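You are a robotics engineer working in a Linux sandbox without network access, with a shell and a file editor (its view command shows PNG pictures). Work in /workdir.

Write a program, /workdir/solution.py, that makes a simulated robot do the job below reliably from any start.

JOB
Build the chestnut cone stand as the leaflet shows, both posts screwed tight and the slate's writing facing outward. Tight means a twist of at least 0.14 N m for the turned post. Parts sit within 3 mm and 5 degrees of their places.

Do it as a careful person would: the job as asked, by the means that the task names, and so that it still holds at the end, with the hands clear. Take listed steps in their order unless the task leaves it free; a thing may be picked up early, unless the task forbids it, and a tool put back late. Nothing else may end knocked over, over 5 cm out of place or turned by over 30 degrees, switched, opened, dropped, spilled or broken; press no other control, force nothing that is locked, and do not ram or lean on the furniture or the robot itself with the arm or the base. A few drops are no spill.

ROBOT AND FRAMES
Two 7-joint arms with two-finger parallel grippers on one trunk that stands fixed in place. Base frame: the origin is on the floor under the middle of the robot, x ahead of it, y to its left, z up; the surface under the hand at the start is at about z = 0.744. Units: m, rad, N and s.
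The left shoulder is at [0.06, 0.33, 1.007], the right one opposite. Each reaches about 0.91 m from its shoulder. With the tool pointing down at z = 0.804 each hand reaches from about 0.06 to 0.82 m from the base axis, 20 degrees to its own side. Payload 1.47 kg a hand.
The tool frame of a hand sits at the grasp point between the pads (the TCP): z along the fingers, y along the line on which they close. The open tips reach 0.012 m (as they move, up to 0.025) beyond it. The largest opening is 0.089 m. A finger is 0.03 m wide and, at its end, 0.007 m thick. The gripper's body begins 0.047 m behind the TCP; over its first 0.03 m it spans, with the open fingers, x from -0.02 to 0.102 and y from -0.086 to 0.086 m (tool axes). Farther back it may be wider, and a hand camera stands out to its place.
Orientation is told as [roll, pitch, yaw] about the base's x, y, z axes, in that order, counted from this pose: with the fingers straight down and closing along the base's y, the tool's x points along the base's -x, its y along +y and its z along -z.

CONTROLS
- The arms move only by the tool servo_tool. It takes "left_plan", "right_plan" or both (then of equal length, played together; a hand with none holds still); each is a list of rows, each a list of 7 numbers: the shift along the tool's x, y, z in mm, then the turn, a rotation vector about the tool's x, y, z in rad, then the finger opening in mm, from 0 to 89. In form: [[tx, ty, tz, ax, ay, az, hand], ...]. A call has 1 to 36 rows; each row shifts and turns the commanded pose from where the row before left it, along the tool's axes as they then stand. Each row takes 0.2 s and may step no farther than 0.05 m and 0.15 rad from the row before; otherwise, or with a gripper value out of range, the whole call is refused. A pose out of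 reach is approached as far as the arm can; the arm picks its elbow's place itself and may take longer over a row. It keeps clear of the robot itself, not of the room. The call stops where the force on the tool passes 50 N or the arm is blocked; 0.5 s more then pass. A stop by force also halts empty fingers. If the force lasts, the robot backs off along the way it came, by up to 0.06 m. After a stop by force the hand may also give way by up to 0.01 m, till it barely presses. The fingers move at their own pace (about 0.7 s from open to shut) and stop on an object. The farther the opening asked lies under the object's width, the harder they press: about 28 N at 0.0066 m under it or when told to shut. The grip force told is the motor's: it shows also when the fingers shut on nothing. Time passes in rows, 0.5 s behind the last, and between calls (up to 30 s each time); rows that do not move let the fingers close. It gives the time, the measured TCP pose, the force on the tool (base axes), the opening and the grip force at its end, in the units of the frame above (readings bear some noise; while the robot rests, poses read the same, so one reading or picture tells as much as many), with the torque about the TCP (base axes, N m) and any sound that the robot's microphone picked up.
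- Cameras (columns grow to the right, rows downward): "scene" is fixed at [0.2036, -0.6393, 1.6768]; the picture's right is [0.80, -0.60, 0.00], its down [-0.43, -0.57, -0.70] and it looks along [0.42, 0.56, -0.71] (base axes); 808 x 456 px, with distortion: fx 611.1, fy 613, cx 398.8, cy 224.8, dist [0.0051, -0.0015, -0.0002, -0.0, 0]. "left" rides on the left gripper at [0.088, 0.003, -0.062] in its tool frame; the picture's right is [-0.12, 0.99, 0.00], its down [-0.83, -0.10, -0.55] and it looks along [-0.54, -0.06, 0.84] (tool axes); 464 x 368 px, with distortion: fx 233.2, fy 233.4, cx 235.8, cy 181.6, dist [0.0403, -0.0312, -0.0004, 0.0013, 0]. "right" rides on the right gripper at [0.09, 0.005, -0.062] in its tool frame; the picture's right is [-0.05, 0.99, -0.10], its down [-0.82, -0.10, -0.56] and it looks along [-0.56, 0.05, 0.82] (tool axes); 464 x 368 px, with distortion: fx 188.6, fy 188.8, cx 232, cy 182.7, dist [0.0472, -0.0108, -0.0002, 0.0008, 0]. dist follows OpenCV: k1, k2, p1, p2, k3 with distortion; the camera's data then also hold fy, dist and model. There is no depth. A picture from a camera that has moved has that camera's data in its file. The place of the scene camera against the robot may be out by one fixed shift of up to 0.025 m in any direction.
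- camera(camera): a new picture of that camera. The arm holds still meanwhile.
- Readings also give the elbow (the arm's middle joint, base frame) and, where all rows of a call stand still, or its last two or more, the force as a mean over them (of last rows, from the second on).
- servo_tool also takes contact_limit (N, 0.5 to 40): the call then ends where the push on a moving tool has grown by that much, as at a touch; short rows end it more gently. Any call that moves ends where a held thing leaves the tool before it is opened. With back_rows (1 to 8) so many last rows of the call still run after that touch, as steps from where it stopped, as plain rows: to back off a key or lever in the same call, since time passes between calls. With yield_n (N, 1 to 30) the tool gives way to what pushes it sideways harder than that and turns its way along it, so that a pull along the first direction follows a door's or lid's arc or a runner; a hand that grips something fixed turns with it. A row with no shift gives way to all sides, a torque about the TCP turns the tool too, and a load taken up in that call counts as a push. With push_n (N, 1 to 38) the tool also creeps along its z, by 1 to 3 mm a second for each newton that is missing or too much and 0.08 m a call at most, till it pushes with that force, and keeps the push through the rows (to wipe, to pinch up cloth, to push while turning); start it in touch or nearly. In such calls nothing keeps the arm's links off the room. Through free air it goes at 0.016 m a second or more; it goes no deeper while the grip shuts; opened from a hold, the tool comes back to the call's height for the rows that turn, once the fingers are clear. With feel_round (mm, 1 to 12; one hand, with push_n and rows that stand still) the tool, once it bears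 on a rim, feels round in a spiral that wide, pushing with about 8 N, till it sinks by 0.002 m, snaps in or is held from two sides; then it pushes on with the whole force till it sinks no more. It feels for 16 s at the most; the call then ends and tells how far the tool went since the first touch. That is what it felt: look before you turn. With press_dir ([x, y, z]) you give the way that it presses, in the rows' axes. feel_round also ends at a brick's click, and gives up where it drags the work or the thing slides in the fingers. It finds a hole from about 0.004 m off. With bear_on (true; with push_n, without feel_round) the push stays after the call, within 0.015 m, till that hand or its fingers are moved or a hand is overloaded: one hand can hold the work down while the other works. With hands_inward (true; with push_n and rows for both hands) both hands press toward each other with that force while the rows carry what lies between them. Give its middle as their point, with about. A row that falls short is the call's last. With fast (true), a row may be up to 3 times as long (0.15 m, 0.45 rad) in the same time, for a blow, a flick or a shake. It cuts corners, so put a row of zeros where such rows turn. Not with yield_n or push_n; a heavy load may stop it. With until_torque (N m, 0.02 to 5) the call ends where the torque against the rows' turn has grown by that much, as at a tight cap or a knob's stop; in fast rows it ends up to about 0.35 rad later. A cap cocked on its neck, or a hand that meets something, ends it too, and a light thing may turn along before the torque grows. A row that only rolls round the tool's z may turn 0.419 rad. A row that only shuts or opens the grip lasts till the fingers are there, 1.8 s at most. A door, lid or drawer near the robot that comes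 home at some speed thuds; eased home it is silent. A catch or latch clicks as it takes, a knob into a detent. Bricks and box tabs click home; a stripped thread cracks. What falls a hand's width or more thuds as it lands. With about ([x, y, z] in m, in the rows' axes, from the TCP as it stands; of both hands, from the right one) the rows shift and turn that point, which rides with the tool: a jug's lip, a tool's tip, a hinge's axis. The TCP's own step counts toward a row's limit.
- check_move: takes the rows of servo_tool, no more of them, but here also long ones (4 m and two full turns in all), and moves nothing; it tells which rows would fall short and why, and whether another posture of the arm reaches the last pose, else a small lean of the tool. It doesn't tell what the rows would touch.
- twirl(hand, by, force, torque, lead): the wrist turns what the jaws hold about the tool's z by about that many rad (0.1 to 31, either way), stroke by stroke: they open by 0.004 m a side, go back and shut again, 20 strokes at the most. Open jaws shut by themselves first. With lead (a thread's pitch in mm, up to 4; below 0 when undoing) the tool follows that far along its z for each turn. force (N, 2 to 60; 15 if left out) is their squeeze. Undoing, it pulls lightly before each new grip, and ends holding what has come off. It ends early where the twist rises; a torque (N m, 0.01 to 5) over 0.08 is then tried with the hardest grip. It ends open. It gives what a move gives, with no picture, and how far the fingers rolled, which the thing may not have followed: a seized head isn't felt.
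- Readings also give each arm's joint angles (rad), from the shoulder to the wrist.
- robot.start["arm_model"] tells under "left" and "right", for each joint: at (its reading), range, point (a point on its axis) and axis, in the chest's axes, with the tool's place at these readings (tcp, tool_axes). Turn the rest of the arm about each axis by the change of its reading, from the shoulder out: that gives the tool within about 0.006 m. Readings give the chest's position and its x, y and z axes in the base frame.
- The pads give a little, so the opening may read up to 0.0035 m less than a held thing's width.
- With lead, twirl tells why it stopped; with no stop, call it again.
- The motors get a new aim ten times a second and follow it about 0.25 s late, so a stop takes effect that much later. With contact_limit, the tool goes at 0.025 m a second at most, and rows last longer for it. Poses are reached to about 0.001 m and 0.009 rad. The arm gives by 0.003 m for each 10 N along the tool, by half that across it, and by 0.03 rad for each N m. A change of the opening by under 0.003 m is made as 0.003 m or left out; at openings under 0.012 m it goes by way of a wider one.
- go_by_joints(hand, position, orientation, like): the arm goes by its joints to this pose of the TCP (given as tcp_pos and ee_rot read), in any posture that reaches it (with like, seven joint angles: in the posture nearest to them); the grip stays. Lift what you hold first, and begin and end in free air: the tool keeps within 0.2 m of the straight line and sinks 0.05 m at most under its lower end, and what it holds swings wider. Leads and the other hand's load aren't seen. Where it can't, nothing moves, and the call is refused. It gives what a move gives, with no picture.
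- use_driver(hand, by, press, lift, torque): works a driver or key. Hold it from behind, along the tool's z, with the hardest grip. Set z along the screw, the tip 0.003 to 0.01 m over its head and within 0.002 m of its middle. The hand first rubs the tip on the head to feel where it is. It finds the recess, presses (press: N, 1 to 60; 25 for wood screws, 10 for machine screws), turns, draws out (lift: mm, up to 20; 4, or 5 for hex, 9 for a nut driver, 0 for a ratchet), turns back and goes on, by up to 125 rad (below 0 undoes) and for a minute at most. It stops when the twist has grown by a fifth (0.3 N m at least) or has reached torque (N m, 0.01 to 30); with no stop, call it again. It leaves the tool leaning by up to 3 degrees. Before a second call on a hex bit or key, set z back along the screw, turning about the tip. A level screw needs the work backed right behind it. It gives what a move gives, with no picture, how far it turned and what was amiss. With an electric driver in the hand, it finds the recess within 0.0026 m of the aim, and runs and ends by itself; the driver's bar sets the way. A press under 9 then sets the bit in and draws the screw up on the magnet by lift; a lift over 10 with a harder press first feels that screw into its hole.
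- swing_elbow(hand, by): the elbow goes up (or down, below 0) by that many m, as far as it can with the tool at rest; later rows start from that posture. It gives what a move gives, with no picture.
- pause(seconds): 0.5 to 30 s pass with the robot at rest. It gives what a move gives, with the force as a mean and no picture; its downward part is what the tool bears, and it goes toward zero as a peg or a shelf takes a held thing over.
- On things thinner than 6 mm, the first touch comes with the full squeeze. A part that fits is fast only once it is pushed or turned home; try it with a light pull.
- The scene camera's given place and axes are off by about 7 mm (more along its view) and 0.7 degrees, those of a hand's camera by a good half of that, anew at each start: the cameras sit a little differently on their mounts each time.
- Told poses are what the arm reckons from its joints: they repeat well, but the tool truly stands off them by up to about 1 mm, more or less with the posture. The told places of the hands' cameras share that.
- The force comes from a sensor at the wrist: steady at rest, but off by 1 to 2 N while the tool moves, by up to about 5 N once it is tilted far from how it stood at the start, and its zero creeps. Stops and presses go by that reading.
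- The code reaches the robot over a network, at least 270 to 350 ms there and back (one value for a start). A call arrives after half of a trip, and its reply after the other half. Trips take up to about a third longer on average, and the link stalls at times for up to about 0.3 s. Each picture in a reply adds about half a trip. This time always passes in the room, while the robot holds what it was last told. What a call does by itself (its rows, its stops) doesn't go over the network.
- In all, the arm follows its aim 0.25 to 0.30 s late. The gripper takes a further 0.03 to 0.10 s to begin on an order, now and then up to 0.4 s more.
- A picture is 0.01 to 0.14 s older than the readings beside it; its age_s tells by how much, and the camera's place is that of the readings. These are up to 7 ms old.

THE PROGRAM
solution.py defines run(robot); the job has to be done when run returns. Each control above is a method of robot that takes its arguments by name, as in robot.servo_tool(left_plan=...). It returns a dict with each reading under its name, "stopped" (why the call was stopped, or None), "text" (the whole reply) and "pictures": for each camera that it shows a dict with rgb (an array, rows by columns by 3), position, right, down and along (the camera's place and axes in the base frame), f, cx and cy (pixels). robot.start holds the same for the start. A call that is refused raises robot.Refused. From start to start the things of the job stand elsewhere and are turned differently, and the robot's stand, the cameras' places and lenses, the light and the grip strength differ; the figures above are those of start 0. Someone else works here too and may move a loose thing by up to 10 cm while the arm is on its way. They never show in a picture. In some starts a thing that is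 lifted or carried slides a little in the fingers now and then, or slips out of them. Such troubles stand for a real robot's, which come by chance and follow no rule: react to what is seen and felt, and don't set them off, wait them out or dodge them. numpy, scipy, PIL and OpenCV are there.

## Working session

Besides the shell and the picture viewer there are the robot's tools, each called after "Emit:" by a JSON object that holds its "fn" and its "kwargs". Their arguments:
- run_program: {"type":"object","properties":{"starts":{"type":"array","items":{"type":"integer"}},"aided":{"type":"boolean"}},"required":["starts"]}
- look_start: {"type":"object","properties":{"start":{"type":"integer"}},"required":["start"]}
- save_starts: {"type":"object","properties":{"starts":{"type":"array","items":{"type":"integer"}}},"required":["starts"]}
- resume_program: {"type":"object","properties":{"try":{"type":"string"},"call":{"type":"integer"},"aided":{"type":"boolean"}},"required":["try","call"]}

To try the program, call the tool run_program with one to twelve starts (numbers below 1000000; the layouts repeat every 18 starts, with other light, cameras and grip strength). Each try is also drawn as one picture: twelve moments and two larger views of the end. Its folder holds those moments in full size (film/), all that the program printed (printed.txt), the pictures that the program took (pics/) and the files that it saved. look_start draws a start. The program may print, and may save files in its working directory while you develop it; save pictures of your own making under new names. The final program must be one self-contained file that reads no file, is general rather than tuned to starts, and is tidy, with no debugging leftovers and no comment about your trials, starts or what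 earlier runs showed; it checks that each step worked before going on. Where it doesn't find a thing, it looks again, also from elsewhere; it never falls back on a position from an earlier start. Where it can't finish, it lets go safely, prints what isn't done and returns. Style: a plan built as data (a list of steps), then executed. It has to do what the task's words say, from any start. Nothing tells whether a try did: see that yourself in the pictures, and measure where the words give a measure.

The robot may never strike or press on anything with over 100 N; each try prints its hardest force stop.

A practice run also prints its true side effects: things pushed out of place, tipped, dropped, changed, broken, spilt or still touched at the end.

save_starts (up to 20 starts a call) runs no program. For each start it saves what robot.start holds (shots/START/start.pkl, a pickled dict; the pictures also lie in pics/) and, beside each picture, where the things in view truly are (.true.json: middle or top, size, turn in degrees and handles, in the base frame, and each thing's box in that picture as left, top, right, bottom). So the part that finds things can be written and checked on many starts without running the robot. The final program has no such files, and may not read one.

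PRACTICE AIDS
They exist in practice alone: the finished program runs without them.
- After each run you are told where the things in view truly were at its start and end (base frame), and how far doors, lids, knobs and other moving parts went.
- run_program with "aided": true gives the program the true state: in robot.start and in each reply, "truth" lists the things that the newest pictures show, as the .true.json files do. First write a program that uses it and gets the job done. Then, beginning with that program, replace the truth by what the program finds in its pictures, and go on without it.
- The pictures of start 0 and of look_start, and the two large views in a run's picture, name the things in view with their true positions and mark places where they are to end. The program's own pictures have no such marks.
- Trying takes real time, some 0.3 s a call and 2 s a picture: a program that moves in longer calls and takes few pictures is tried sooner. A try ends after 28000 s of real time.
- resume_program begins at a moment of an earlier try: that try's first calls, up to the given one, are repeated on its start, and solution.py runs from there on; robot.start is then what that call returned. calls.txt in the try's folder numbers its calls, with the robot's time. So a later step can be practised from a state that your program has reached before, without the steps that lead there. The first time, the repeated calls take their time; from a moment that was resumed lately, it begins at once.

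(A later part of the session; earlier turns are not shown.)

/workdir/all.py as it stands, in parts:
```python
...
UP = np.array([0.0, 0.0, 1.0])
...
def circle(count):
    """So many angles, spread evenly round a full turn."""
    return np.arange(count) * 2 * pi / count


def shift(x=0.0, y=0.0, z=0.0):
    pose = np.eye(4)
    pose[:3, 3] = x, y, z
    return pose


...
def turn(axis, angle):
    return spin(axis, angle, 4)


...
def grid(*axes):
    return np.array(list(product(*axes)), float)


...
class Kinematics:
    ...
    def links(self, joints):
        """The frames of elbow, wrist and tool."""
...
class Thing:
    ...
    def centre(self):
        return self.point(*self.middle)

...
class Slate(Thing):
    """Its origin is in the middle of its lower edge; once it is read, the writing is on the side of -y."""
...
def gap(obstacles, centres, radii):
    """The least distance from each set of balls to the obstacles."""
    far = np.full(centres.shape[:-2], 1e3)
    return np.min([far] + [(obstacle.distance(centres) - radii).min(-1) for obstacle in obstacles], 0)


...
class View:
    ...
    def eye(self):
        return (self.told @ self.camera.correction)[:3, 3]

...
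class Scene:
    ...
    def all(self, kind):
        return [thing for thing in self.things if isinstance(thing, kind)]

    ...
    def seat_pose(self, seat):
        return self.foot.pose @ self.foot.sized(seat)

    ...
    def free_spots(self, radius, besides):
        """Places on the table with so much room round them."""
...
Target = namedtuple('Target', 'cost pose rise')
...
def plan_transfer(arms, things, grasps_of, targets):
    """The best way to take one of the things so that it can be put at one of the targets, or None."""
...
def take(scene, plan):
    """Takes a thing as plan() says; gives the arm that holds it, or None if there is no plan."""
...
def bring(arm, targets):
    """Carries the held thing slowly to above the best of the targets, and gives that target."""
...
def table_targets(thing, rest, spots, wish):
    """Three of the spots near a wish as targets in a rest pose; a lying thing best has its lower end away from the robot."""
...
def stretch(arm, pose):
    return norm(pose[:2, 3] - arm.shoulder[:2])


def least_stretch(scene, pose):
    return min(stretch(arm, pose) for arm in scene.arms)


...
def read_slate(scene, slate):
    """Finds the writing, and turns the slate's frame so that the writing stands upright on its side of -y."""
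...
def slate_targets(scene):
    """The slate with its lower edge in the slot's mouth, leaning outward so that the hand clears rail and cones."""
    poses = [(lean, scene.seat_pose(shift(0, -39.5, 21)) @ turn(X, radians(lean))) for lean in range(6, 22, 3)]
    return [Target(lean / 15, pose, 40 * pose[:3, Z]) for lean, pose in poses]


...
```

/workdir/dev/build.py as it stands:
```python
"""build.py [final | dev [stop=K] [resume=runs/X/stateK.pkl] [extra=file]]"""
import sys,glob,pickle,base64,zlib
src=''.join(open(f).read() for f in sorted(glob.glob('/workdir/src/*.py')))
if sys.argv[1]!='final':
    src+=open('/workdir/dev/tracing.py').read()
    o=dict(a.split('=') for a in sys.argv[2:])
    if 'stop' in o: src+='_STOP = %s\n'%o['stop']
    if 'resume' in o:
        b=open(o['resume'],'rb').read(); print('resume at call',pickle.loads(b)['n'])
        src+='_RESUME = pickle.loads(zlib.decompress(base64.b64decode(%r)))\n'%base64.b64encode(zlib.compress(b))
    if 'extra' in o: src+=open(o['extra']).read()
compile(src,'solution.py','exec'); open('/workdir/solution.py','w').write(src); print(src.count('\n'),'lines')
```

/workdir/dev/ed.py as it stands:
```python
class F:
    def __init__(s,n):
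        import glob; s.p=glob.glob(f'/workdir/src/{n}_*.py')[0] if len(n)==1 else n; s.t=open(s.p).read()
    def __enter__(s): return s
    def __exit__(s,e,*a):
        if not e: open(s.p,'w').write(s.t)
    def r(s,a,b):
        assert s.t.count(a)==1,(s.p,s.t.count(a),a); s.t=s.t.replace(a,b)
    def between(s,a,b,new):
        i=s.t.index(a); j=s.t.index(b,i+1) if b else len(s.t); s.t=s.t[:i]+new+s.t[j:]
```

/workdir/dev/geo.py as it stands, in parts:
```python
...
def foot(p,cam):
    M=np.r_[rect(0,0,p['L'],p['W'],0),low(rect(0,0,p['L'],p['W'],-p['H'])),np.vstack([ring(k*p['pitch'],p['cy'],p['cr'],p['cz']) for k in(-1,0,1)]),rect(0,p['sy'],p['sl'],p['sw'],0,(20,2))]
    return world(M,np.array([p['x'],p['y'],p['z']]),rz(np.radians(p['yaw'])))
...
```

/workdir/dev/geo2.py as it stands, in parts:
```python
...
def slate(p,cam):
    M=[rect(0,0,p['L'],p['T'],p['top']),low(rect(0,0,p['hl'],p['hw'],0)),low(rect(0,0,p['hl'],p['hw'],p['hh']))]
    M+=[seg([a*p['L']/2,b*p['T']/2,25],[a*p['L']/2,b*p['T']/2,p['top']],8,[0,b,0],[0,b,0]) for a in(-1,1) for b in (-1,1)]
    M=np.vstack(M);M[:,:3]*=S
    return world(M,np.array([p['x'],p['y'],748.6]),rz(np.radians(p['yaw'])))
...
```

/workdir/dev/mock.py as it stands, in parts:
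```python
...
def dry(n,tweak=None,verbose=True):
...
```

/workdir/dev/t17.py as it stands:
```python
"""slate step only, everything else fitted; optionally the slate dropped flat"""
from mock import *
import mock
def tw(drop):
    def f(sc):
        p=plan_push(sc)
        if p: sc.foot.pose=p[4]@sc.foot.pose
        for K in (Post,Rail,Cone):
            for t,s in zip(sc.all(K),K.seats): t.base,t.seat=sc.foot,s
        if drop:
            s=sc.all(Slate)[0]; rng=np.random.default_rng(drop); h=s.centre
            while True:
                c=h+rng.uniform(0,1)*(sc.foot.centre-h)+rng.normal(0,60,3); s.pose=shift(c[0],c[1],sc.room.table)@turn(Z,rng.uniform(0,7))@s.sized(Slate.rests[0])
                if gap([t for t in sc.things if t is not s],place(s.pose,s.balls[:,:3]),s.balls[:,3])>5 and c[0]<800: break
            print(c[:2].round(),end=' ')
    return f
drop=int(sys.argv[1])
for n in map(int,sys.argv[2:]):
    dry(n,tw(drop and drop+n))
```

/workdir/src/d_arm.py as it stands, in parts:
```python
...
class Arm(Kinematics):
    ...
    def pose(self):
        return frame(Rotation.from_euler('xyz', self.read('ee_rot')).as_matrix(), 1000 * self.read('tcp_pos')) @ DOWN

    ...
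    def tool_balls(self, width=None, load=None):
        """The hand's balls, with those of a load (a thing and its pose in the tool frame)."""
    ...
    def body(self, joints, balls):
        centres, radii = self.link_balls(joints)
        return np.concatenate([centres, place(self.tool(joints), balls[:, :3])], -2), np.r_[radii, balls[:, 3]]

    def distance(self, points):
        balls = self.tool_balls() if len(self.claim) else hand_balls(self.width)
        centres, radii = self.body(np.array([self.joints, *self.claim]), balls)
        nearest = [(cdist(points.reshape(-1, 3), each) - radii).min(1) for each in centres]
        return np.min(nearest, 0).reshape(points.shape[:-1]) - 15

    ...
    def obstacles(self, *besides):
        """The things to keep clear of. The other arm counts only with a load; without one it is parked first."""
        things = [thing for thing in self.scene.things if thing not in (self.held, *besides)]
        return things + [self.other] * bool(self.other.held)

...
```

```bash
cd /workdir/dev && cat > t18.py <<'E'
import sys; a=sys.argv[1:]; sys.argv=['x','0']
from t17 import *
for n in map(int,a[1:]):
    sc=dry(n,tw(int(a[0])+n))
    print(sc.all(Slate)[0].pose[:3].round(2).tolist(), sc.foot.centre)
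    for arm in sc.arms: print(arm.name,arm.joints,arm.pose[:3,3],arm.pose[:3,2],arm.pose[:3,0], [l[:3,3].round() for l in arm.links(arm.joints)[:2]])
E
export OMP_NUM_THREADS=1; python3 t18.py 100 0 5 6
```

```text
[712. -89.] 0 cpu 10 clock 80 pull 0 R:sl(t0 g-44) h281 FAIL stand the slate in the slot, its writing outward: no hand can bring the slate to the slot ['fit_slate']
[[-0.0, -1.0, -0.0, 499.7], [1.0, -0.0, 0.0, 119.87], [-0.0, -0.0, 1.0, 848.98]] [563.   -15.   769.27]
left [ 0.12  0.69  0.06  0.95  0.33  1.98 -0.33] [ 568.07  158.42 1015.47] [-0.5  -0.24 -0.83] [ 0.76 -0.58 -0.29] [array([ 285.,  299., 1199.]), array([ 627.,  241., 1253.])]
right [ 1.12  0.56  0.01  2.15 -1.97  1.4  -1.97] [481.76  75.65 880.57] [1. 0. 0.] [ 0. -1.  0.] [array([ 146., -150., 1228.]), array([235.,  46., 950.])]
[714. 181.] 5 cpu 9 clock 96 pull 0 L:sl(t0 g40) h252 R:sl(t0 g-38) >t90 c19 FAIL stand the slate in the slot, its writing outward: there is no free way for the left arm ['fit_slate', 'set_down', 'bring', 'park', 'go']
[[-0.87, -0.5, 0.0, 459.94], [0.5, -0.87, -0.0, 60.01], [0.0, -0.0, 1.0, 850.12]] [588.49  90.47 767.87]
left [ 0.82  0.84  0.59  1.59 -1.24  2.34 -2.08] [388.01  15.94 938.69] [0.5  0.87 0.  ] [-0.87  0.5   0.  ] [array([ 207.,  129., 1170.]), array([ 233., -179., 1005.])]
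right [ 0.71  0.34 -0.01  1.61  0.    1.2   1.23] [492.9   40.89 966.31] [-0.  0. -1.] [ 0.87 -0.5  -0.  ] [array([ 171., -234., 1266.]), array([ 435.,   -9., 1213.])]
[ 710. -243.] 6 cpu 8 clock 63 pull 0 R:sl(t0 g-41) h298 FAIL stand the slate in the slot, its writing outward: no hand can bring the slate to the slot ['fit_slate']
[[-0.0, -1.0, -0.0, 499.79], [1.0, -0.0, 0.0, 59.78], [-0.0, -0.0, 1.0, 848.95]] [595.   -37.   767.93]
left [ 0.18  0.79  0.15  0.79  0.32  2.01 -0.21] [ 564.34   98.14 1018.82] [-0.52 -0.23 -0.82] [ 0.74 -0.6  -0.3 ] [array([ 300.,  278., 1176.]), array([ 631.,  188., 1252.])]
right [ 1.11  0.46 -0.03  2.33 -2.03  1.4   1.26] [481.12  17.89 878.87] [1. 0. 0.] [-0.  1. -0.] [array([ 141., -172., 1246.]), array([234.,  -5., 951.])]
```

```bash
cd /workdir/dev && PYTHONPATH=. python3 - <<'E'
from ed import F
with F('e') as f:
    f.r('''    def loose(self, kind):''','''    def besides(self, thing):
        return [other for other in self.things if other is not thing]

    def loose(self, kind):''')
    f.r("gap([thing for thing in self.things if thing is not besides], spots[:, None], 0)","gap(self.besides(thing), spots[:, None], 0)")
    f.r('''def free_spots(self, radius, besides):
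        """Places on the table with so much room round them."""''','''def free_spots(self, radius, thing):
        """Places on the table that leave a thing so much room."""''')
with F('f') as f:
    f.r("room = gap(arm.obstacles(thing), centres, radii).min()","room = gap(arm.scene.besides(thing), centres, radii).min()")
    f.r("[other for other in arm.scene.things if other is not thing], []","arm.scene.besides(thing), []")
with F('g') as f:
    f.r("others = [thing for thing in scene.things if thing is not rail]","others = scene.besides(rail)")
    f.r("[thing for thing in scene.things if thing is not slate]","scene.besides(slate)")
    f.between('def hold_slate_up','def slate_targets','''def meeting_targets(scene, giver, slate, side):
    """The slate upright in the air within the other hand's reach, the giver being at this side of it."""
    spots = [spot for spot in scene.free_spots(70, slate) if stretch(giver.other, shift(*spot)) < 660]
    return [Target(target.cost + height / 100, shift(z=height) @ target.pose, 5 * UP)
            for target, height in product(table_targets(slate, np.eye(4), spots, slate.centre[:2]), (100, 210))
            if side * target.pose[Y, Y] * giver.shoulder[Y] > -1]


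def hold_slate_up(scene, slate):
    """One hand takes a slate that lies flat by its edges and holds it upright, for the other to take over."""
    slot = scene.seat_pose(Slate.seats[0])
    for giver in (arm for arm in scene.arms if stretch(arm.other, slot) <= max(least_stretch(scene, slot), 700)):
        targets = meeting_targets(scene, giver, slate, slate.pose[Z, Y])
        if take(scene, lambda: plan_transfer([giver], [slate], slate_edge_grasps, targets)):
            bring(giver, targets)
            read_slate(scene, slate)
            giver.hold = inv(giver.pose) @ slate.pose
            if slate.pose[Z, Z] < 0:
                bring(giver, meeting_targets(scene, giver, slate, -giver.hold[Z, Y]))
            giver.claim = []
            return True
    return False


''')
E
sed -i 's/^    dry(n,tw(drop and drop+n))/    mock.TOP=1-2*(n%2) if drop else 1; dry(n,tw(drop and drop+n))/' t17.py
export OMP_NUM_THREADS=1; python3 t17.py 100 9 10 11 12 13 14 15 16 17 & python3 t17.py 100 0 1 2 3 4 5 6 7 8 > /tmp/a.txt; wait; cat /tmp/a.txt
```

```text
[671. 146.] 9 cpu 7 clock 165 pull 0 L:sl(t0 g-42) h135 h155 R:sl(t15 g-40) >t90 c0 h586! {230/60/-77} >lean18 c2 c4 [6s]
[ 651. -159.] 10 cpu 8 clock 120 pull 0 L:sl(t16 g51) h496! R:sl(t0 g-43) >t89 c18 h338 {300/17/99} >lean17 c4 c3 [7s]
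[617. 302.] 11 cpu 14 clock 132 pull 0 L:sl(t0 g-43) h136 h156 R:sl(t0 g-41) >t90 c18 h226 {NOWATCH} >lean17 c3 c3 [13s]
[ 574. -301.] 12 cpu 6 clock 84 pull 0 R:sl(t0 g44) h297 L:sl(t0 g-41) >t90 c41 FAIL stand the slate in the slot, its writing outward: there is no free way for the right arm ['fit_slate', 'set_down', 'bring', 'park', 'go']
[701. -74.] 13 cpu 8 clock 182 pull 0 R:sl(t0 g-39) h132 h152 L:sl(t0 g-37) >t90 c31 h259 {229/45/-97} >lean12 c0 c0 [7s]
[ 683. -157.] 14 cpu 9 clock 124 pull 0 L:sl(t16 g-50) h246 R:sl(t5 g0) >t90 c4 h337 {229/60/79} >lean17 c3 c4 [8s]
[ 549. -187.] 15 cpu 15 clock 192 pull 0 L:sl(t0 g-40) h286! h437! R:sl(t0 g-38) >t89 c19 h261 {299/17/68} >lean18 c3 c4 [14s]
[632. 179.] 16 cpu 16 clock 88 pull 0 L:sl(t0 g-43) h334 R:sl(t15 g41) >t89 c38 FAIL stand the slate in the slot, its writing outward: there is no free way for the left arm ['fit_slate', 'set_down', 'bring', 'park', 'go']
[ 657. -206.] 17 cpu 11 clock 102 pull 0 R:sl(t0 g-40) h244 h154 L:sl(t0 g-38) >t90 c34 FAIL stand the slate in the slot, its writing outward: there is no free way for the right arm ['fit_slate', 'set_down', 'bring', 'park', 'go']
[712. -89.] 0 cpu 15 clock 176 pull 0 R:sl(t0 g-44) h281 L:sl(t0 g42) >t90 c41 h227 {299/31/133} >lean18 c3 c3 [14s]
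[590. 210.] 1 cpu 11 clock 112 pull 0 L:sl(t0 g38) h301 h152 R:sl(t0 g36) >t89 c30 FAIL stand the slate in the slot, its writing outward: there is no free way for the left arm ['fit_slate', 'set_down', 'bring', 'park', 'go']
[647. -70.] 2 cpu 9 clock 144 pull 0 L:sl(t0 g44) h136 R:sl(t0 g-42) >t89 c18 h285 {300/17/99} >lean18 c3 c3 [8s]
[584. 296.] 3 cpu 6 clock 146 pull 0 L:sl(t0 g-39) h132 h152 R:sl(t0 g-37) >t89 c31 h219 {230/60/-102} >lean18 c3 c5 [5s]
[594. 240.] 4 cpu 15 clock 188 pull 0 L:sl(t0 g-39) h300 R:sl(t0 g37) >t90 c19 h909! {229/45/-103} >lean15 c0 c2 [14s]
[714. 181.] 5 cpu 13 clock 165 pull 0 L:sl(t0 g40) h319 h233 R:sl(t0 g38) >t89 c33 h221 {299/31/122} >lean17 c3 c4 [11s]
[ 710. -243.] 6 cpu 6 clock 63 pull 0 R:sl(t0 g-41) h298 FAIL stand the slate in the slot, its writing outward: no hand can bring the slate to the slot ['fit_slate']
[798. -25.] 7 cpu 0 clock 8 pull 0 FAIL stand the slate in the slot, its writing outward: no slate can be gripped ['fit_slate', 'fetch_nearer']
[530.  58.] 8 cpu 8 clock 142 pull 0 L:sl(t0 g41) h140 R:sl(t0 g-39) >t90 c18 h223 {230/60/-100} >lean17 c3 c3 [7s]
```

```bash
cd /workdir/dev && cat > t18.py <<'E'
import sys; a=sys.argv[1:]; sys.argv=['x','0']
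from t17 import *
for n in map(int,a[1:]):
    mock.TOP=1-2*(n%2)
    sc=dry(n,tw(int(a[0])+n))
    print(sc.all(Slate)[0].pose[:3].round(2).tolist(), sc.foot.centre)
    for arm in sc.arms: print(arm.name,arm.joints,arm.pose[:3,3],arm.pose[:3,2],arm.pose[:3,0], [l[:3,3].round() for l in arm.links(arm.joints)[:2]])
    s=[a for a in sc.arms if not a.held][0]; q=s.joints; g=s.home; b=s.tool_balls()
    for t in (0,.05,.1,.2,.3,.5):
        c,r_=s.body(q+t*(g-q),b); d=[(o.distance(c)-r_) for o in s.obstacles()]+[np.r_[[999]*5,(s.scene.room.distance(c)-r_)[5:]]]; i=np.argmin([x.min() for x in d])
        print('  ',t,([o.name for o in s.obstacles()]+['room'])[i],d[i].min().round(1),d[i].argmin(),len(r_),c[d[i].argmin()])
E
export OMP_NUM_THREADS=1; python3 t18.py 100 12 17 & python3 t18.py 100 1 6 >/tmp/a.txt; wait; cat /tmp/a.txt
```

```text
[ 574. -301.] 12 cpu 6 clock 84 pull 0 R:sl(t0 g44) h297 L:sl(t0 g-41) >t90 c41 FAIL stand the slate in the slot, its writing outward: there is no free way for the right arm ['fit_slate', 'set_down', 'bring', 'park', 'go']
[[-0.0, -1.0, -0.0, 559.84], [1.0, -0.0, 0.0, 59.93], [-0.0, -0.0, 1.0, 845.98]] [ 566.  -109.   766.2]
left [ 0.5   0.41  0.07  1.5  -0.03  1.23 -0.99] [559.76  17.97 968.03] [ 0. -0. -1.] [ 0. -1.  0.] [array([ 203.,  248., 1255.]), array([ 496.,   59., 1215.])]
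right [ 0.91  0.29  0.39  2.19 -1.86  1.47  0.89] [426.8  103.82 997.43] [1. 0. 0.] [-0.  1. -0.] [array([ 125., -214., 1274.]), array([ 180.,   56., 1057.])]
   0 room 70.2 6 103 [ 180.01   31.13 1036.44]
   0.05 left 13.6 9 103 [ 482.1    37.38 1043.31]
   0.1 left -23.0 24 103 [ 521.25    1.4  1048.99]
   0.2 left -49.3 100 103 [ 539.7     6.68 1035.44]
   0.3 left -28.7 100 103 [ 588.05 -106.65 1051.85]
   0.5 left 90.8 97 103 [ 494.73 -196.64 1186.81]
[ 657. -206.] 17 cpu 11 clock 102 pull 0 R:sl(t0 g-40) h244 h154 L:sl(t0 g-38) >t90 c34 FAIL stand the slate in the slot, its writing outward: there is no free way for the right arm ['fit_slate', 'set_down', 'bring', 'park', 'go']
[[-0.0, -1.0, -0.0, 459.85], [1.0, -0.0, -0.0, 0.1], [0.0, -0.0, 1.0, 850.02]] [564.66 -85.46 768.29]
left [ 0.47  0.26  0.32  1.73 -0.09  1.17 -0.77] [459.74 -38.69 967.28] [ 0.  0. -1.] [ 0. -1. -0.] [array([ 163.,  260., 1278.]), array([ 407.,   16., 1214.])]
right [ 0.72  0.09  0.63  2.45 -1.79  1.48  0.96] [385.87  40.72 999.16] [1. 0. 0.] [-0.  1. -0.] [array([  92., -261., 1295.]), array([ 139.,   -3., 1061.])]
   0 left 25.8 9 103 [ 402.09   29.23 1035.78]
   0.05 left -20.2 9 103 [ 437.92  -18.92 1040.74]
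   0.1 left -45.0 38 103 [ 433.95  -37.39 1053.36]
   0.2 left -49.0 100 103 [ 489.37  -27.21 1029.58]
   0.3 left -48.5 92 103 [ 435.62 -148.97 1043.68]
   0.5 left 38.7 8 103 [ 416.77 -188.54 1165.38]
[590. 210.] 1 cpu 10 clock 112 pull 0 L:sl(t0 g38) h301 h152 R:sl(t0 g36) >t89 c30 FAIL stand the slate in the slot, its writing outward: there is no free way for the left arm ['fit_slate', 'set_down', 'bring', 'park', 'go']
[[-0.0, -1.0, 0.0, 639.83], [1.0, -0.0, 0.0, -59.96], [-0.0, 0.0, 1.0, 836.0]] [476.   117.   753.16]
left [ 1.36  0.53 -0.29  2.05 -1.9   1.21 -2.05] [505.3  -98.52 923.63] [ 1. -0. -0.] [0. 1. 0.] [array([ 115.,  146., 1234.]), array([259., -63., 991.])]
right [ 0.43  0.7   0.1   1.09 -0.06  1.35 -1.05] [639.75 -23.06 950.41] [-0. -0. -1.] [-0.  1. -0.] [array([ 266., -230., 1197.]), array([ 574.,  -61., 1197.])]
   0 right 73.7 24 103 [522.2  -87.03 958.84]
   0.05 right 14.3 14 103 [559.81 -37.18 972.19]
   0.1 cone 12.4 100 103 [467.05  75.   921.43]
   0.2 cone 1.0 100 103 [491.29 139.4  922.45]
   0.3 cone 30.4 100 103 [511.81 194.39 931.61]
   0.5 right 136.4 97 103 [ 534.15  232.85 1165.38]
[ 710. -243.] 6 cpu 6 clock 63 pull 0 R:sl(t0 g-41) h298 FAIL stand the slate in the slot, its writing outward: no hand can bring the slate to the slot ['fit_slate']
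[[-0.0, -1.0, -0.0, 499.79], [1.0, -0.0, 0.0, 59.78], [-0.0, -0.0, 1.0, 848.95]] [595.   -37.   767.93]
left [ 0.18  0.79  0.15  0.79  0.32  2.01 -0.21] [ 564.34   98.14 1018.82] [-0.52 -0.23 -0.82] [ 0.74 -0.6  -0.3 ] [array([ 300.,  278., 1176.]), array([ 631.,  188., 1252.])]
right [ 1.11  0.46 -0.03  2.33 -2.03  1.4   1.26] [481.12  17.89 878.87] [1. 0. 0.] [-0.  1. -0.] [array([ 141., -172., 1246.]), array([234.,  -5., 951.])]
   0 cone 92.3 66 103 [588.62 125.97 984.9 ]
   0.05 cone 119.1 66 103 [597.27 156.68 995.85]
   0.1 cone 138.8 24 103 [ 570.69  107.54 1046.99]
   0.2 slate 173.7 9 103 [ 564.34  174.3  1067.51]
   0.3 slate 209.7 9 103 [ 568.92  232.12 1080.72]
   0.5 room 288.1 5 103 [ 514.69  400.51 1358.11]
```

```bash
cd /workdir/dev && PYTHONPATH=. python3 - <<'E'
from ed import F
with F('g') as f:
    f.between('def meeting_targets','def hold_slate_up','''def meeting_targets(scene, giver, slate, side):
    """The slate upright in the air between the arms, with this side of it toward the giver's own."""
    targets = []
    for x, y, height, yaw in grid((420, 500, 580), range(-180, 181, 90), (100, 170, 240), circle(12)):
        pose = shift(x, y, scene.room.table + height) @ turn(Z, yaw)
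        if side * pose[Y, Y] * np.sign(giver.shoulder[Y]) > 0.7 and stretch(giver.other, pose) < 640:
            if gap(scene.besides(slate), pose[None, :3, 3], 0) > 80:
                targets.append(Target(height / 100 + (580 - x) / 300 + abs(y - slate.centre[Y]) / 400, pose, 5 * UP))
    return targets


''')
E
export OMP_NUM_THREADS=1; python3 t17.py 100 9 10 11 12 13 14 15 16 17 & python3 t17.py 100 0 1 2 3 4 5 6 8 > /tmp/a.txt; wait; cat /tmp/a.txt
```

```text
[671. 146.] 9 cpu 8 clock 160 pull 0 L:sl(t0 g42) h135 h155 R:sl(t0 g40) >t89 c36 h435! {230/60/-78} >lean18 c3 c3 [7s]
[ 651. -159.] 10 cpu 14 clock 148 pull 0 L:sl(t16 g51) h380! R:sl(t15 g0) >t89 c0 h301 {300/31/129} >lean17 c4 c5 [13s]
[617. 302.] 11 cpu 13 clock 127 pull 0 L:sl(t0 g-43) h136 h156 R:sl(t0 g-41) >t90 c27 h226 {NOWATCH} >lean17 c3 c3 [12s]
[ 574. -301.] 12 cpu 8 clock 133 pull 0 R:sl(t0 g44) h136 L:sl(t0 g-41) >t89 c41 h493! {300/31/61} >lean17 c3 c3 [6s]
[701. -74.] 13 cpu 10 clock 173 pull 0 R:sl(t0 g-39) h137 h152 L:sl(t15 g-37) >t90 c31 h275 {300/60/-97} >lean17 c2 c4 [9s]
[ 683. -157.] 14 cpu 11 clock 160 pull 0 L:sl(t16 g-50) h342 R:sl(t0 g42) >t90 c44 h297 {299/31/109} >lean21 c9 c6 [10s]
[ 549. -187.] 15 cpu 8 clock 163 pull 0 L:sl(t0 g-40) h247 h311 R:sl(t0 g-38) >t89 c19 h362 {299/17/68} >lean17 c3 c4 [7s]
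[632. 179.] 16 cpu 8 clock 144 pull 0 L:sl(t0 g-43) h135 R:sl(t15 g41) >t90 c38 h307 {230/60/-93} >lean18 c2 c4 [7s]
[ 657. -206.] 17 cpu 15 clock 177 pull 0 R:sl(t0 g40) h245 h174 L:sl(t0 g38) >t89 c4 h222 {300/31/127} >lean18 c3 c4 [14s]
[712. -89.] 0 cpu 12 clock 138 pull 0 R:sl(t0 g-44) h360 L:sl(t0 g42) >t89 c15 h227 {299/31/133} >lean17 c3 c3 [11s]
[590. 210.] 1 cpu 9 clock 169 pull 0 L:sl(t0 g38) h316 h262 R:sl(t0 g36) >t90 c14 h289 {299/31/116} >lean14 c1 c3 [8s]
[647. -70.] 2 cpu 8 clock 132 pull 0 L:sl(t0 g44) h318 R:sl(t0 g-42) >t90 c18 h367 {299/17/100} >lean17 c3 c3 [7s]
[584. 296.] 3 cpu 6 clock 140 pull 0 L:sl(t0 g-39) h132 h152 R:sl(t0 g-37) >t90 c31 h219 {230/60/-102} >lean17 c3 c5 [5s]
[594. 240.] 4 cpu 9 clock 134 pull 0 L:sl(t0 g-39) h203 R:sl(t0 g37) >t90 c19 h291 {229/45/-103} >lean14 c0 c2 [8s]
[714. 181.] 5 cpu 11 clock 170 pull 0 L:sl(t0 g40) h240 h253 R:sl(t0 g38) >t89 c33 h221 {299/31/123} >lean17 c3 c4 [10s]
[ 710. -243.] 6 cpu 5 clock 55 pull 0 R:sl(t0 g41) h285 FAIL stand the slate in the slot, its writing outward: no hand can bring the slate to the slot ['fit_slate']
[530.  58.] 8 cpu 7 clock 154 pull 0 L:sl(t0 g41) h142 R:sl(t0 g-39) >t90 c18 h223 {230/60/-100} >lean17 c3 c3 [6s]
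```

```bash
cd /workdir/dev && PYTHONPATH=. python3 - <<'E'
from ed import F
with F('g') as f:
    f.r('''    slot = scene.seat_pose(Slate.seats[0])
    for giver in (arm for arm in scene.arms if stretch(arm.other, slot) <= max(least_stretch(scene, slot), 700)):''','''    wrist = slate_targets(scene)[-1].pose @ shift(z=310)
    for giver in (arm for arm in scene.arms if stretch(arm.other, wrist) <= max(least_stretch(scene, wrist), 670)):''')
E
cd .. && python3 dev/build.py dev
```

```text
2185 lines
```

Emit:
{"fn": "run_program", "kwargs": {"starts": [0,1,3,5,6,7,8,9,10,11,12,13], "aided": true}}

```text
start 0: the program ran to its end; ended at 983 s after 321 calls; force stops 0; side effects: none; picture: runs/020_start0/film.png
truly, at the start (base frame, m): marble foot middle [0.563, -0.015, 0.761], turned -133.0 degrees; holed rail middle [0.832, -0.015, 0.751], turned 95.0 degrees; paper cone middle [0.73, 0.222, 0.76], turned 78.0 degrees; paper cone middle [0.736, 0.307, 0.76], turned 88.0 degrees; paper cone middle [0.712, 0.391, 0.76], turned 106.0 degrees; price slate middle [0.829, -0.302, 0.782], turned 88.0 degrees; turned post middle [0.677, -0.335, 0.757], turned 129.0 degrees; turned post middle [0.555, -0.313, 0.757], turned 163.0 degrees
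truly, at the end (base frame, m): marble foot middle [0.563, -0.015, 0.761], turned -133.0 degrees; holed rail middle [0.574, -0.026, 0.866], turned -133.0 degrees; paper cone middle [0.518, -0.089, 0.846], turned 92.0 degrees; paper cone middle [0.575, -0.025, 0.846], turned 92.0 degrees; paper cone middle [0.632, 0.037, 0.846], turned 2.0 degrees; price slate middle [0.532, 0.013, 0.792], turned -133.0 degrees; turned post middle [0.47, -0.137, 0.825], turned 132.0 degrees; turned post middle [0.678, 0.085, 0.825], turned 15.0 degrees
The stand is built.

start 1: the program ran to its end; ended at 1019 s after 346 calls; force stops 0; side effects: none; picture: runs/020_start1/film.png
truly, at the start (base frame, m): marble foot middle [0.476, 0.117, 0.746], turned -27.0 degrees; holed rail middle [0.748, 0.066, 0.737], turned -80.0 degrees; paper cone middle [0.641, 0.295, 0.745], turned 114.0 degrees; paper cone middle [0.635, 0.388, 0.745], turned 100.0 degrees; paper cone middle [0.74, -0.289, 0.745], turned -165.0 degrees; price slate middle [0.619, 0.492, 0.764], turned 2.0 degrees; turned post middle [0.54, -0.067, 0.743], turned 53.0 degrees; turned post middle [0.484, -0.177, 0.743], turned -137.0 degrees
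truly, at the end (base frame, m): marble foot middle [0.476, 0.117, 0.746], turned -27.0 degrees; holed rail middle [0.483, 0.129, 0.838], turned 153.0 degrees; paper cone middle [0.549, 0.096, 0.821], turned -12.0 degrees; paper cone middle [0.416, 0.163, 0.821], turned -12.0 degrees; paper cone middle [0.483, 0.13, 0.821], turned 108.0 degrees; price slate middle [0.459, 0.084, 0.773], turned -27.0 degrees; turned post middle [0.363, 0.19, 0.802], turned -178.0 degrees; turned post middle [0.602, 0.068, 0.802], turned -143.0 degrees
set in the third cone: the foot is not where it was
The stand is built.

start 3: the program ran to its end; ended at 1111 s after 390 calls; force stops 0; side effects: none; picture: runs/020_start3/film.png
truly, at the start (base frame, m): marble foot middle [0.546, -0.049, 0.75], turned -138.0 degrees; holed rail middle [0.797, -0.119, 0.741], turned 87.0 degrees; paper cone middle [0.684, 0.2, 0.749], turned 108.0 degrees; paper cone middle [0.701, -0.367, 0.749], turned 153.0 degrees; paper cone middle [0.697, 0.3, 0.749], turned -82.0 degrees; price slate middle [0.713, 0.396, 0.769], turned -175.0 degrees; turned post middle [0.546, -0.5, 0.747], turned 97.0 degrees; turned post middle [0.559, -0.292, 0.747], turned 133.0 degrees
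truly, at the end (base frame, m): marble foot middle [0.546, -0.049, 0.75], turned -138.0 degrees; holed rail middle [0.556, -0.059, 0.843], turned 42.0 degrees; paper cone middle [0.499, -0.109, 0.826], turned 87.0 degrees; paper cone middle [0.611, -0.008, 0.826], turned -168.0 degrees; paper cone middle [0.556, -0.06, 0.826], turned 87.0 degrees; price slate middle [0.521, -0.022, 0.777], turned -138.0 degrees; turned post middle [0.455, -0.15, 0.807], turned 136.0 degrees; turned post middle [0.656, 0.031, 0.807], turned -54.0 degrees
screw in the first post: the post slipped out of the fingers
set in the second cone: the left hand did not get through: stopped in row 18 (left hand): the held thing left the tool; the commanded pose is now the measured one
The stand is built.

start 5: the program ran to its end; ended at 1140 s after 390 calls; force stops 0; side effects: none; picture: runs/020_start5/film.png
truly, at the start (base frame, m): marble foot middle [0.617, 0.105, 0.76], turned -63.0 degrees; holed rail middle [0.836, 0.041, 0.751], turned 83.0 degrees; paper cone middle [0.679, 0.32, 0.76], turned 78.0 degrees; paper cone middle [0.686, 0.521, 0.76], turned 83.0 degrees; paper cone middle [0.765, -0.289, 0.76], turned 11.0 degrees; price slate middle [0.69, 0.39, 0.779], turned -176.0 degrees; turned post middle [0.597, -0.248, 0.757], turned -87.0 degrees; turned post middle [0.864, -0.181, 0.757], turned 51.0 degrees; slate holder middle [0.69, 0.39, 0.753], turned 4.0 degrees
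truly, at the end (base frame, m): marble foot middle [0.601, 0.098, 0.76], turned -63.0 degrees; holed rail middle [0.614, 0.104, 0.856], turned 117.0 degrees; paper cone middle [0.65, 0.037, 0.837], turned -18.0 degrees; paper cone middle [0.614, 0.105, 0.838], turned -18.0 degrees; paper cone middle [0.579, 0.172, 0.837], turned 73.0 degrees; price slate middle [0.568, 0.08, 0.788], turned -63.0 degrees; turned post middle [0.551, 0.227, 0.818], turned 19.0 degrees; turned post middle [0.677, -0.019, 0.818], turned 48.0 degrees
screw in the second post: the post slipped out of the fingers
The stand is built.

start 6: the program ran to its end; ended at 938 s after 303 calls; force stops 0; side effects: none; picture: runs/020_start6/film.png
truly, at the start (base frame, m): marble foot middle [0.595, -0.037, 0.76], turned 52.0 degrees; holed rail middle [0.751, -0.117, 0.75], turned 76.0 degrees; paper cone middle [0.729, 0.195, 0.759], turned 94.0 degrees; paper cone middle [0.699, 0.279, 0.759], turned 88.0 degrees; paper cone middle [0.721, 0.373, 0.759], turned 95.0 degrees; price slate middle [0.809, -0.38, 0.78], turned 113.0 degrees; turned post middle [0.683, -0.367, 0.756], turned 179.0 degrees; turned post middle [0.546, -0.356, 0.756], turned -64.0 degrees
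truly, at the end (base frame, m): marble foot middle [0.594, -0.037, 0.76], turned 52.0 degrees; holed rail middle [0.583, -0.027, 0.859], turned 52.0 degrees; paper cone middle [0.532, -0.09, 0.84], turned 82.0 degrees; paper cone middle [0.633, 0.035, 0.84], turned 7.0 degrees; paper cone middle [0.582, -0.026, 0.84], turned 97.0 degrees; price slate middle [0.626, -0.061, 0.788], turned 52.0 degrees; turned post middle [0.672, 0.086, 0.82], turned 85.0 degrees; turned post middle [0.493, -0.141, 0.82], turned -65.0 degrees
The stand is built.

start 7: the program ran to its end; ended at 1272 s after 444 calls; force stops 0; side effects: none; picture: runs/020_start7/film.png
truly, at the start (base frame, m): marble foot middle [0.685, -0.004, 0.76], turned -78.0 degrees; holed rail middle [0.856, 0.087, 0.75], turned -91.0 degrees; paper cone middle [0.676, 0.288, 0.76], turned 101.0 degrees; paper cone middle [0.67, 0.38, 0.76], turned 95.0 degrees; paper cone middle [0.672, 0.493, 0.76], turned 82.0 degrees; price slate middle [0.856, -0.176, 0.78], turned 96.0 degrees; turned post middle [0.612, -0.222, 0.757], turned -170.0 degrees; turned post middle [0.566, -0.349, 0.757], turned -71.0 degrees
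truly, at the end (base frame, m): marble foot middle [0.684, -0.004, 0.76], turned -77.0 degrees; holed rail middle [0.699, -0.001, 0.86], turned -77.0 degrees; paper cone middle [0.7, -0.002, 0.841], turned 133.0 degrees; paper cone middle [0.683, 0.076, 0.841], turned 103.0 degrees; paper cone middle [0.716, -0.078, 0.841], turned 118.0 degrees; price slate middle [0.645, -0.012, 0.789], turned -77.0 degrees; turned post middle [0.73, -0.142, 0.821], turned -174.0 degrees; turned post middle [0.667, 0.14, 0.821], turned 170.0 degrees
screw in the first post: the post slipped out of the fingers
screw in the first post: the post is not where it was
set in the third cone: the foot is not where it was
set in the third cone: the cone slipped out of the fingers
The stand is built.

start 8: the program ran to its end; ended at 891 s after 323 calls; force stops 0; side effects: none; picture: runs/020_start8/film.png
truly, at the start (base frame, m): marble foot middle [0.496, -0.111, 0.755], turned -170.0 degrees; holed rail middle [0.731, -0.021, 0.745], turned 90.0 degrees; paper cone middle [0.708, 0.38, 0.754], turned -87.0 degrees; paper cone middle [0.688, 0.302, 0.754], turned 72.0 degrees; paper cone middle [0.654, -0.32, 0.754], turned 5.0 degrees; price slate middle [0.712, 0.223, 0.775], turned -25.0 degrees; turned post middle [0.483, -0.441, 0.751], turned 82.0 degrees; turned post middle [0.484, -0.316, 0.751], turned -179.0 degrees
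truly, at the end (base frame, m): marble foot middle [0.496, -0.111, 0.755], turned -171.0 degrees; holed rail middle [0.499, -0.126, 0.855], turned -171.0 degrees; paper cone middle [0.499, -0.127, 0.835], turned 9.0 degrees; paper cone middle [0.418, -0.138, 0.835], turned 15.0 degrees; paper cone middle [0.578, -0.114, 0.835], turned 25.0 degrees; price slate middle [0.49, -0.072, 0.784], turned -171.0 degrees; turned post middle [0.356, -0.15, 0.815], turned -147.0 degrees; turned post middle [0.641, -0.102, 0.815], turned -74.0 degrees
screw in the first post: the fingers did not close on the post
The stand is built.

start 9: the program ran to its end; ended at 919 s after 329 calls; force stops 0; side effects: none; picture: runs/020_start9/film.png
truly, at the start (base frame, m): marble foot middle [0.534, -0.006, 0.763], turned 168.0 degrees; holed rail middle [0.834, -0.059, 0.752], turned -73.0 degrees; paper cone middle [0.663, 0.242, 0.762], turned 81.0 degrees; paper cone middle [0.81, -0.351, 0.762], turned 155.0 degrees; paper cone middle [0.682, 0.402, 0.762], turned 99.0 degrees; price slate middle [0.688, 0.328, 0.783], turned -7.0 degrees; turned post middle [0.691, -0.392, 0.759], turned -166.0 degrees; turned post middle [0.657, -0.259, 0.759], turned -73.0 degrees; slate holder middle [0.688, 0.328, 0.754], turned 173.0 degrees
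truly, at the end (base frame, m): marble foot middle [0.533, -0.005, 0.763], turned 168.0 degrees; holed rail middle [0.531, -0.02, 0.865], turned 168.0 degrees; paper cone middle [0.53, -0.019, 0.845], turned -12.0 degrees; paper cone middle [0.876, -0.448, 0.762], turned -122.0 degrees; paper cone middle [0.609, -0.036, 0.845], turned -27.0 degrees; price slate middle [0.688, 0.328, 0.783], turned -7.0 degrees; turned post middle [0.675, -0.051, 0.824], turned 15.0 degrees; turned post middle [0.386, 0.01, 0.824], turned -111.0 degrees
set in the first cone: the cone slipped out of the fingers
set in the third cone: the cone slipped out of the fingers
set in the third cone: the cone is not where it was
set in the third cone: the cone is not where it was
set in the third cone: the cone is not where it was
Not done: set in the third cone; stand the slate in the slot, its writ

start 10: the program ran to its end; ended at 1045 s after 336 calls; force stops 0; side effects: none; picture: runs/020_start10/film.png
truly, at the start (base frame, m): marble foot middle [0.573, -0.018, 0.754], turned -10.0 degrees; holed rail middle [0.865, -0.075, 0.743], turned -92.0 degrees; paper cone middle [0.725, 0.17, 0.753], turned 87.0 degrees; paper cone middle [0.715, 0.264, 0.753], turned 89.0 degrees; paper cone middle [0.717, 0.336, 0.753], turned 110.0 degrees; price slate middle [0.83, -0.44, 0.775], turned 101.0 degrees; turned post middle [0.555, -0.26, 0.75], turned -41.0 degrees; turned post middle [0.673, -0.251, 0.75], turned -179.0 degrees
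truly, at the end (base frame, m): marble foot middle [0.525, -0.011, 0.754], turned -11.0 degrees; holed rail middle [0.529, 0.005, 0.862], turned -11.0 degrees; paper cone middle [0.444, 0.023, 0.841], turned -11.0 degrees; paper cone middle [0.529, 0.007, 0.841], turned 4.0 degrees; paper cone middle [0.613, -0.012, 0.841], turned -26.0 degrees; price slate middle [0.518, -0.053, 0.785], turned -11.0 degrees; turned post middle [0.375, 0.035, 0.819], turned 136.0 degrees; turned post middle [0.682, -0.024, 0.819], turned -45.0 degrees
The stand is built.

start 11: the program ran to its end; ended at 771 s after 268 calls; force stops 0; side effects: none; picture: runs/020_start11/film.png
truly, at the start (base frame, m): marble foot middle [0.704, -0.045, 0.75], turned -93.0 degrees; holed rail middle [0.818, -0.08, 0.74], turned -95.0 degrees; paper cone middle [0.705, 0.219, 0.75], turned 78.0 degrees; paper cone middle [0.711, 0.307, 0.75], turned 87.0 degrees; paper cone middle [0.713, -0.395, 0.75], turned -172.0 degrees; price slate middle [0.734, 0.379, 0.771], turned 3.0 degrees; turned post middle [0.523, -0.128, 0.747], turned 133.0 degrees; turned post middle [0.608, 0.046, 0.747], turned 79.0 degrees
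truly, at the end (base frame, m): marble foot middle [0.699, -0.013, 0.75], turned -94.0 degrees; holed rail middle [0.797, -0.135, 0.74], turned -96.0 degrees; paper cone middle [0.705, 0.219, 0.75], turned 78.0 degrees; paper cone middle [0.711, 0.307, 0.75], turned 87.0 degrees; paper cone middle [0.713, -0.395, 0.75], turned -172.0 degrees; price slate middle [0.734, 0.379, 0.771], turned 3.0 degrees; turned post middle [0.704, -0.165, 0.814], turned -113.0 degrees; turned post middle [0.724, 0.137, 0.814], turned 12.0 degrees
screw in the first post: the post is not where it was
lay the rail on the posts: the rail cannot be brought into reach
lay the rail on the posts: the rail cannot be brought into reach
lay the rail on the posts: the rail cannot be brought into reach
lay the rail on the posts: the rail cannot be brought into reach
Not done: lay the rail on the posts; set in the first cone; set in the

start 12: the program ran to its end; ended at 985 s after 355 calls; force stops 0; side effects: none; picture: runs/020_start12/film.png
truly, at the start (base frame, m): marble foot middle [0.566, -0.109, 0.758], turned 149.0 degrees; holed rail middle [0.819, -0.147, 0.747], turned 84.0 degrees; paper cone middle [0.669, 0.082, 0.757], turned 90.0 degrees; paper cone middle [0.69, 0.198, 0.757], turned 101.0 degrees; paper cone middle [0.691, 0.288, 0.757], turned 105.0 degrees; price slate middle [0.698, -0.511, 0.779], turned 104.0 degrees; turned post middle [0.584, -0.389, 0.754], turned -4.0 degrees; turned post middle [0.464, -0.521, 0.754], turned 28.0 degrees
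truly, at the end (base frame, m): marble foot middle [0.567, -0.109, 0.758], turned 149.0 degrees; holed rail middle [0.559, -0.123, 0.863], turned 150.0 degrees; paper cone middle [0.487, -0.08, 0.843], turned -31.0 degrees; paper cone middle [0.558, -0.124, 0.843], turned -30.0 degrees; paper cone middle [0.632, -0.165, 0.843], turned -16.0 degrees; price slate middle [0.588, -0.073, 0.788], turned 149.0 degrees; turned post middle [0.427, -0.045, 0.822], turned -14.0 degrees; turned post middle [0.69, -0.2, 0.822], turned -71.0 degrees
screw in the first post: the post is not where it was
screw in the second post: the post slipped out of the fingers
The stand is built.

start 13: the program ran to its end; ended at 1242 s after 448 calls; force stops 0; side effects: none; picture: runs/020_start13/film.png
truly, at the start (base frame, m): marble foot middle [0.643, 0.058, 0.759], turned 37.0 degrees; holed rail middle [0.847, 0.164, 0.75], turned 91.0 degrees; paper cone middle [0.702, 0.271, 0.758], turned 103.0 degrees; paper cone middle [0.697, 0.35, 0.758], turned 96.0 degrees; paper cone middle [0.687, 0.445, 0.758], turned 102.0 degrees; price slate middle [0.831, -0.299, 0.778], turned 101.0 degrees; turned post middle [0.653, -0.228, 0.756], turned -162.0 degrees; turned post middle [0.759, -0.306, 0.756], turned 91.0 degrees
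truly, at the end (base frame, m): marble foot middle [0.63, 0.072, 0.759], turned 37.0 degrees; holed rail middle [0.622, 0.083, 0.852], turned 37.0 degrees; paper cone middle [0.623, 0.084, 0.835], turned 59.0 degrees; paper cone middle [0.561, 0.037, 0.835], turned 172.0 degrees; paper cone middle [0.68, 0.129, 0.835], turned -8.0 degrees; price slate middle [0.651, 0.041, 0.791], turned 37.0 degrees; turned post middle [0.514, 0.002, 0.816], turned -21.0 degrees; turned post middle [0.729, 0.165, 0.816], turned 11.0 degrees
set in the second cone: the left hand did not get through: stopped in row 11 (left hand): the held thing left the tool; the commanded pose is now the measured one
set in the third cone: the cone does not sit in its place
set in the third cone: the cone slipped out of the fingers
The stand is built.
```

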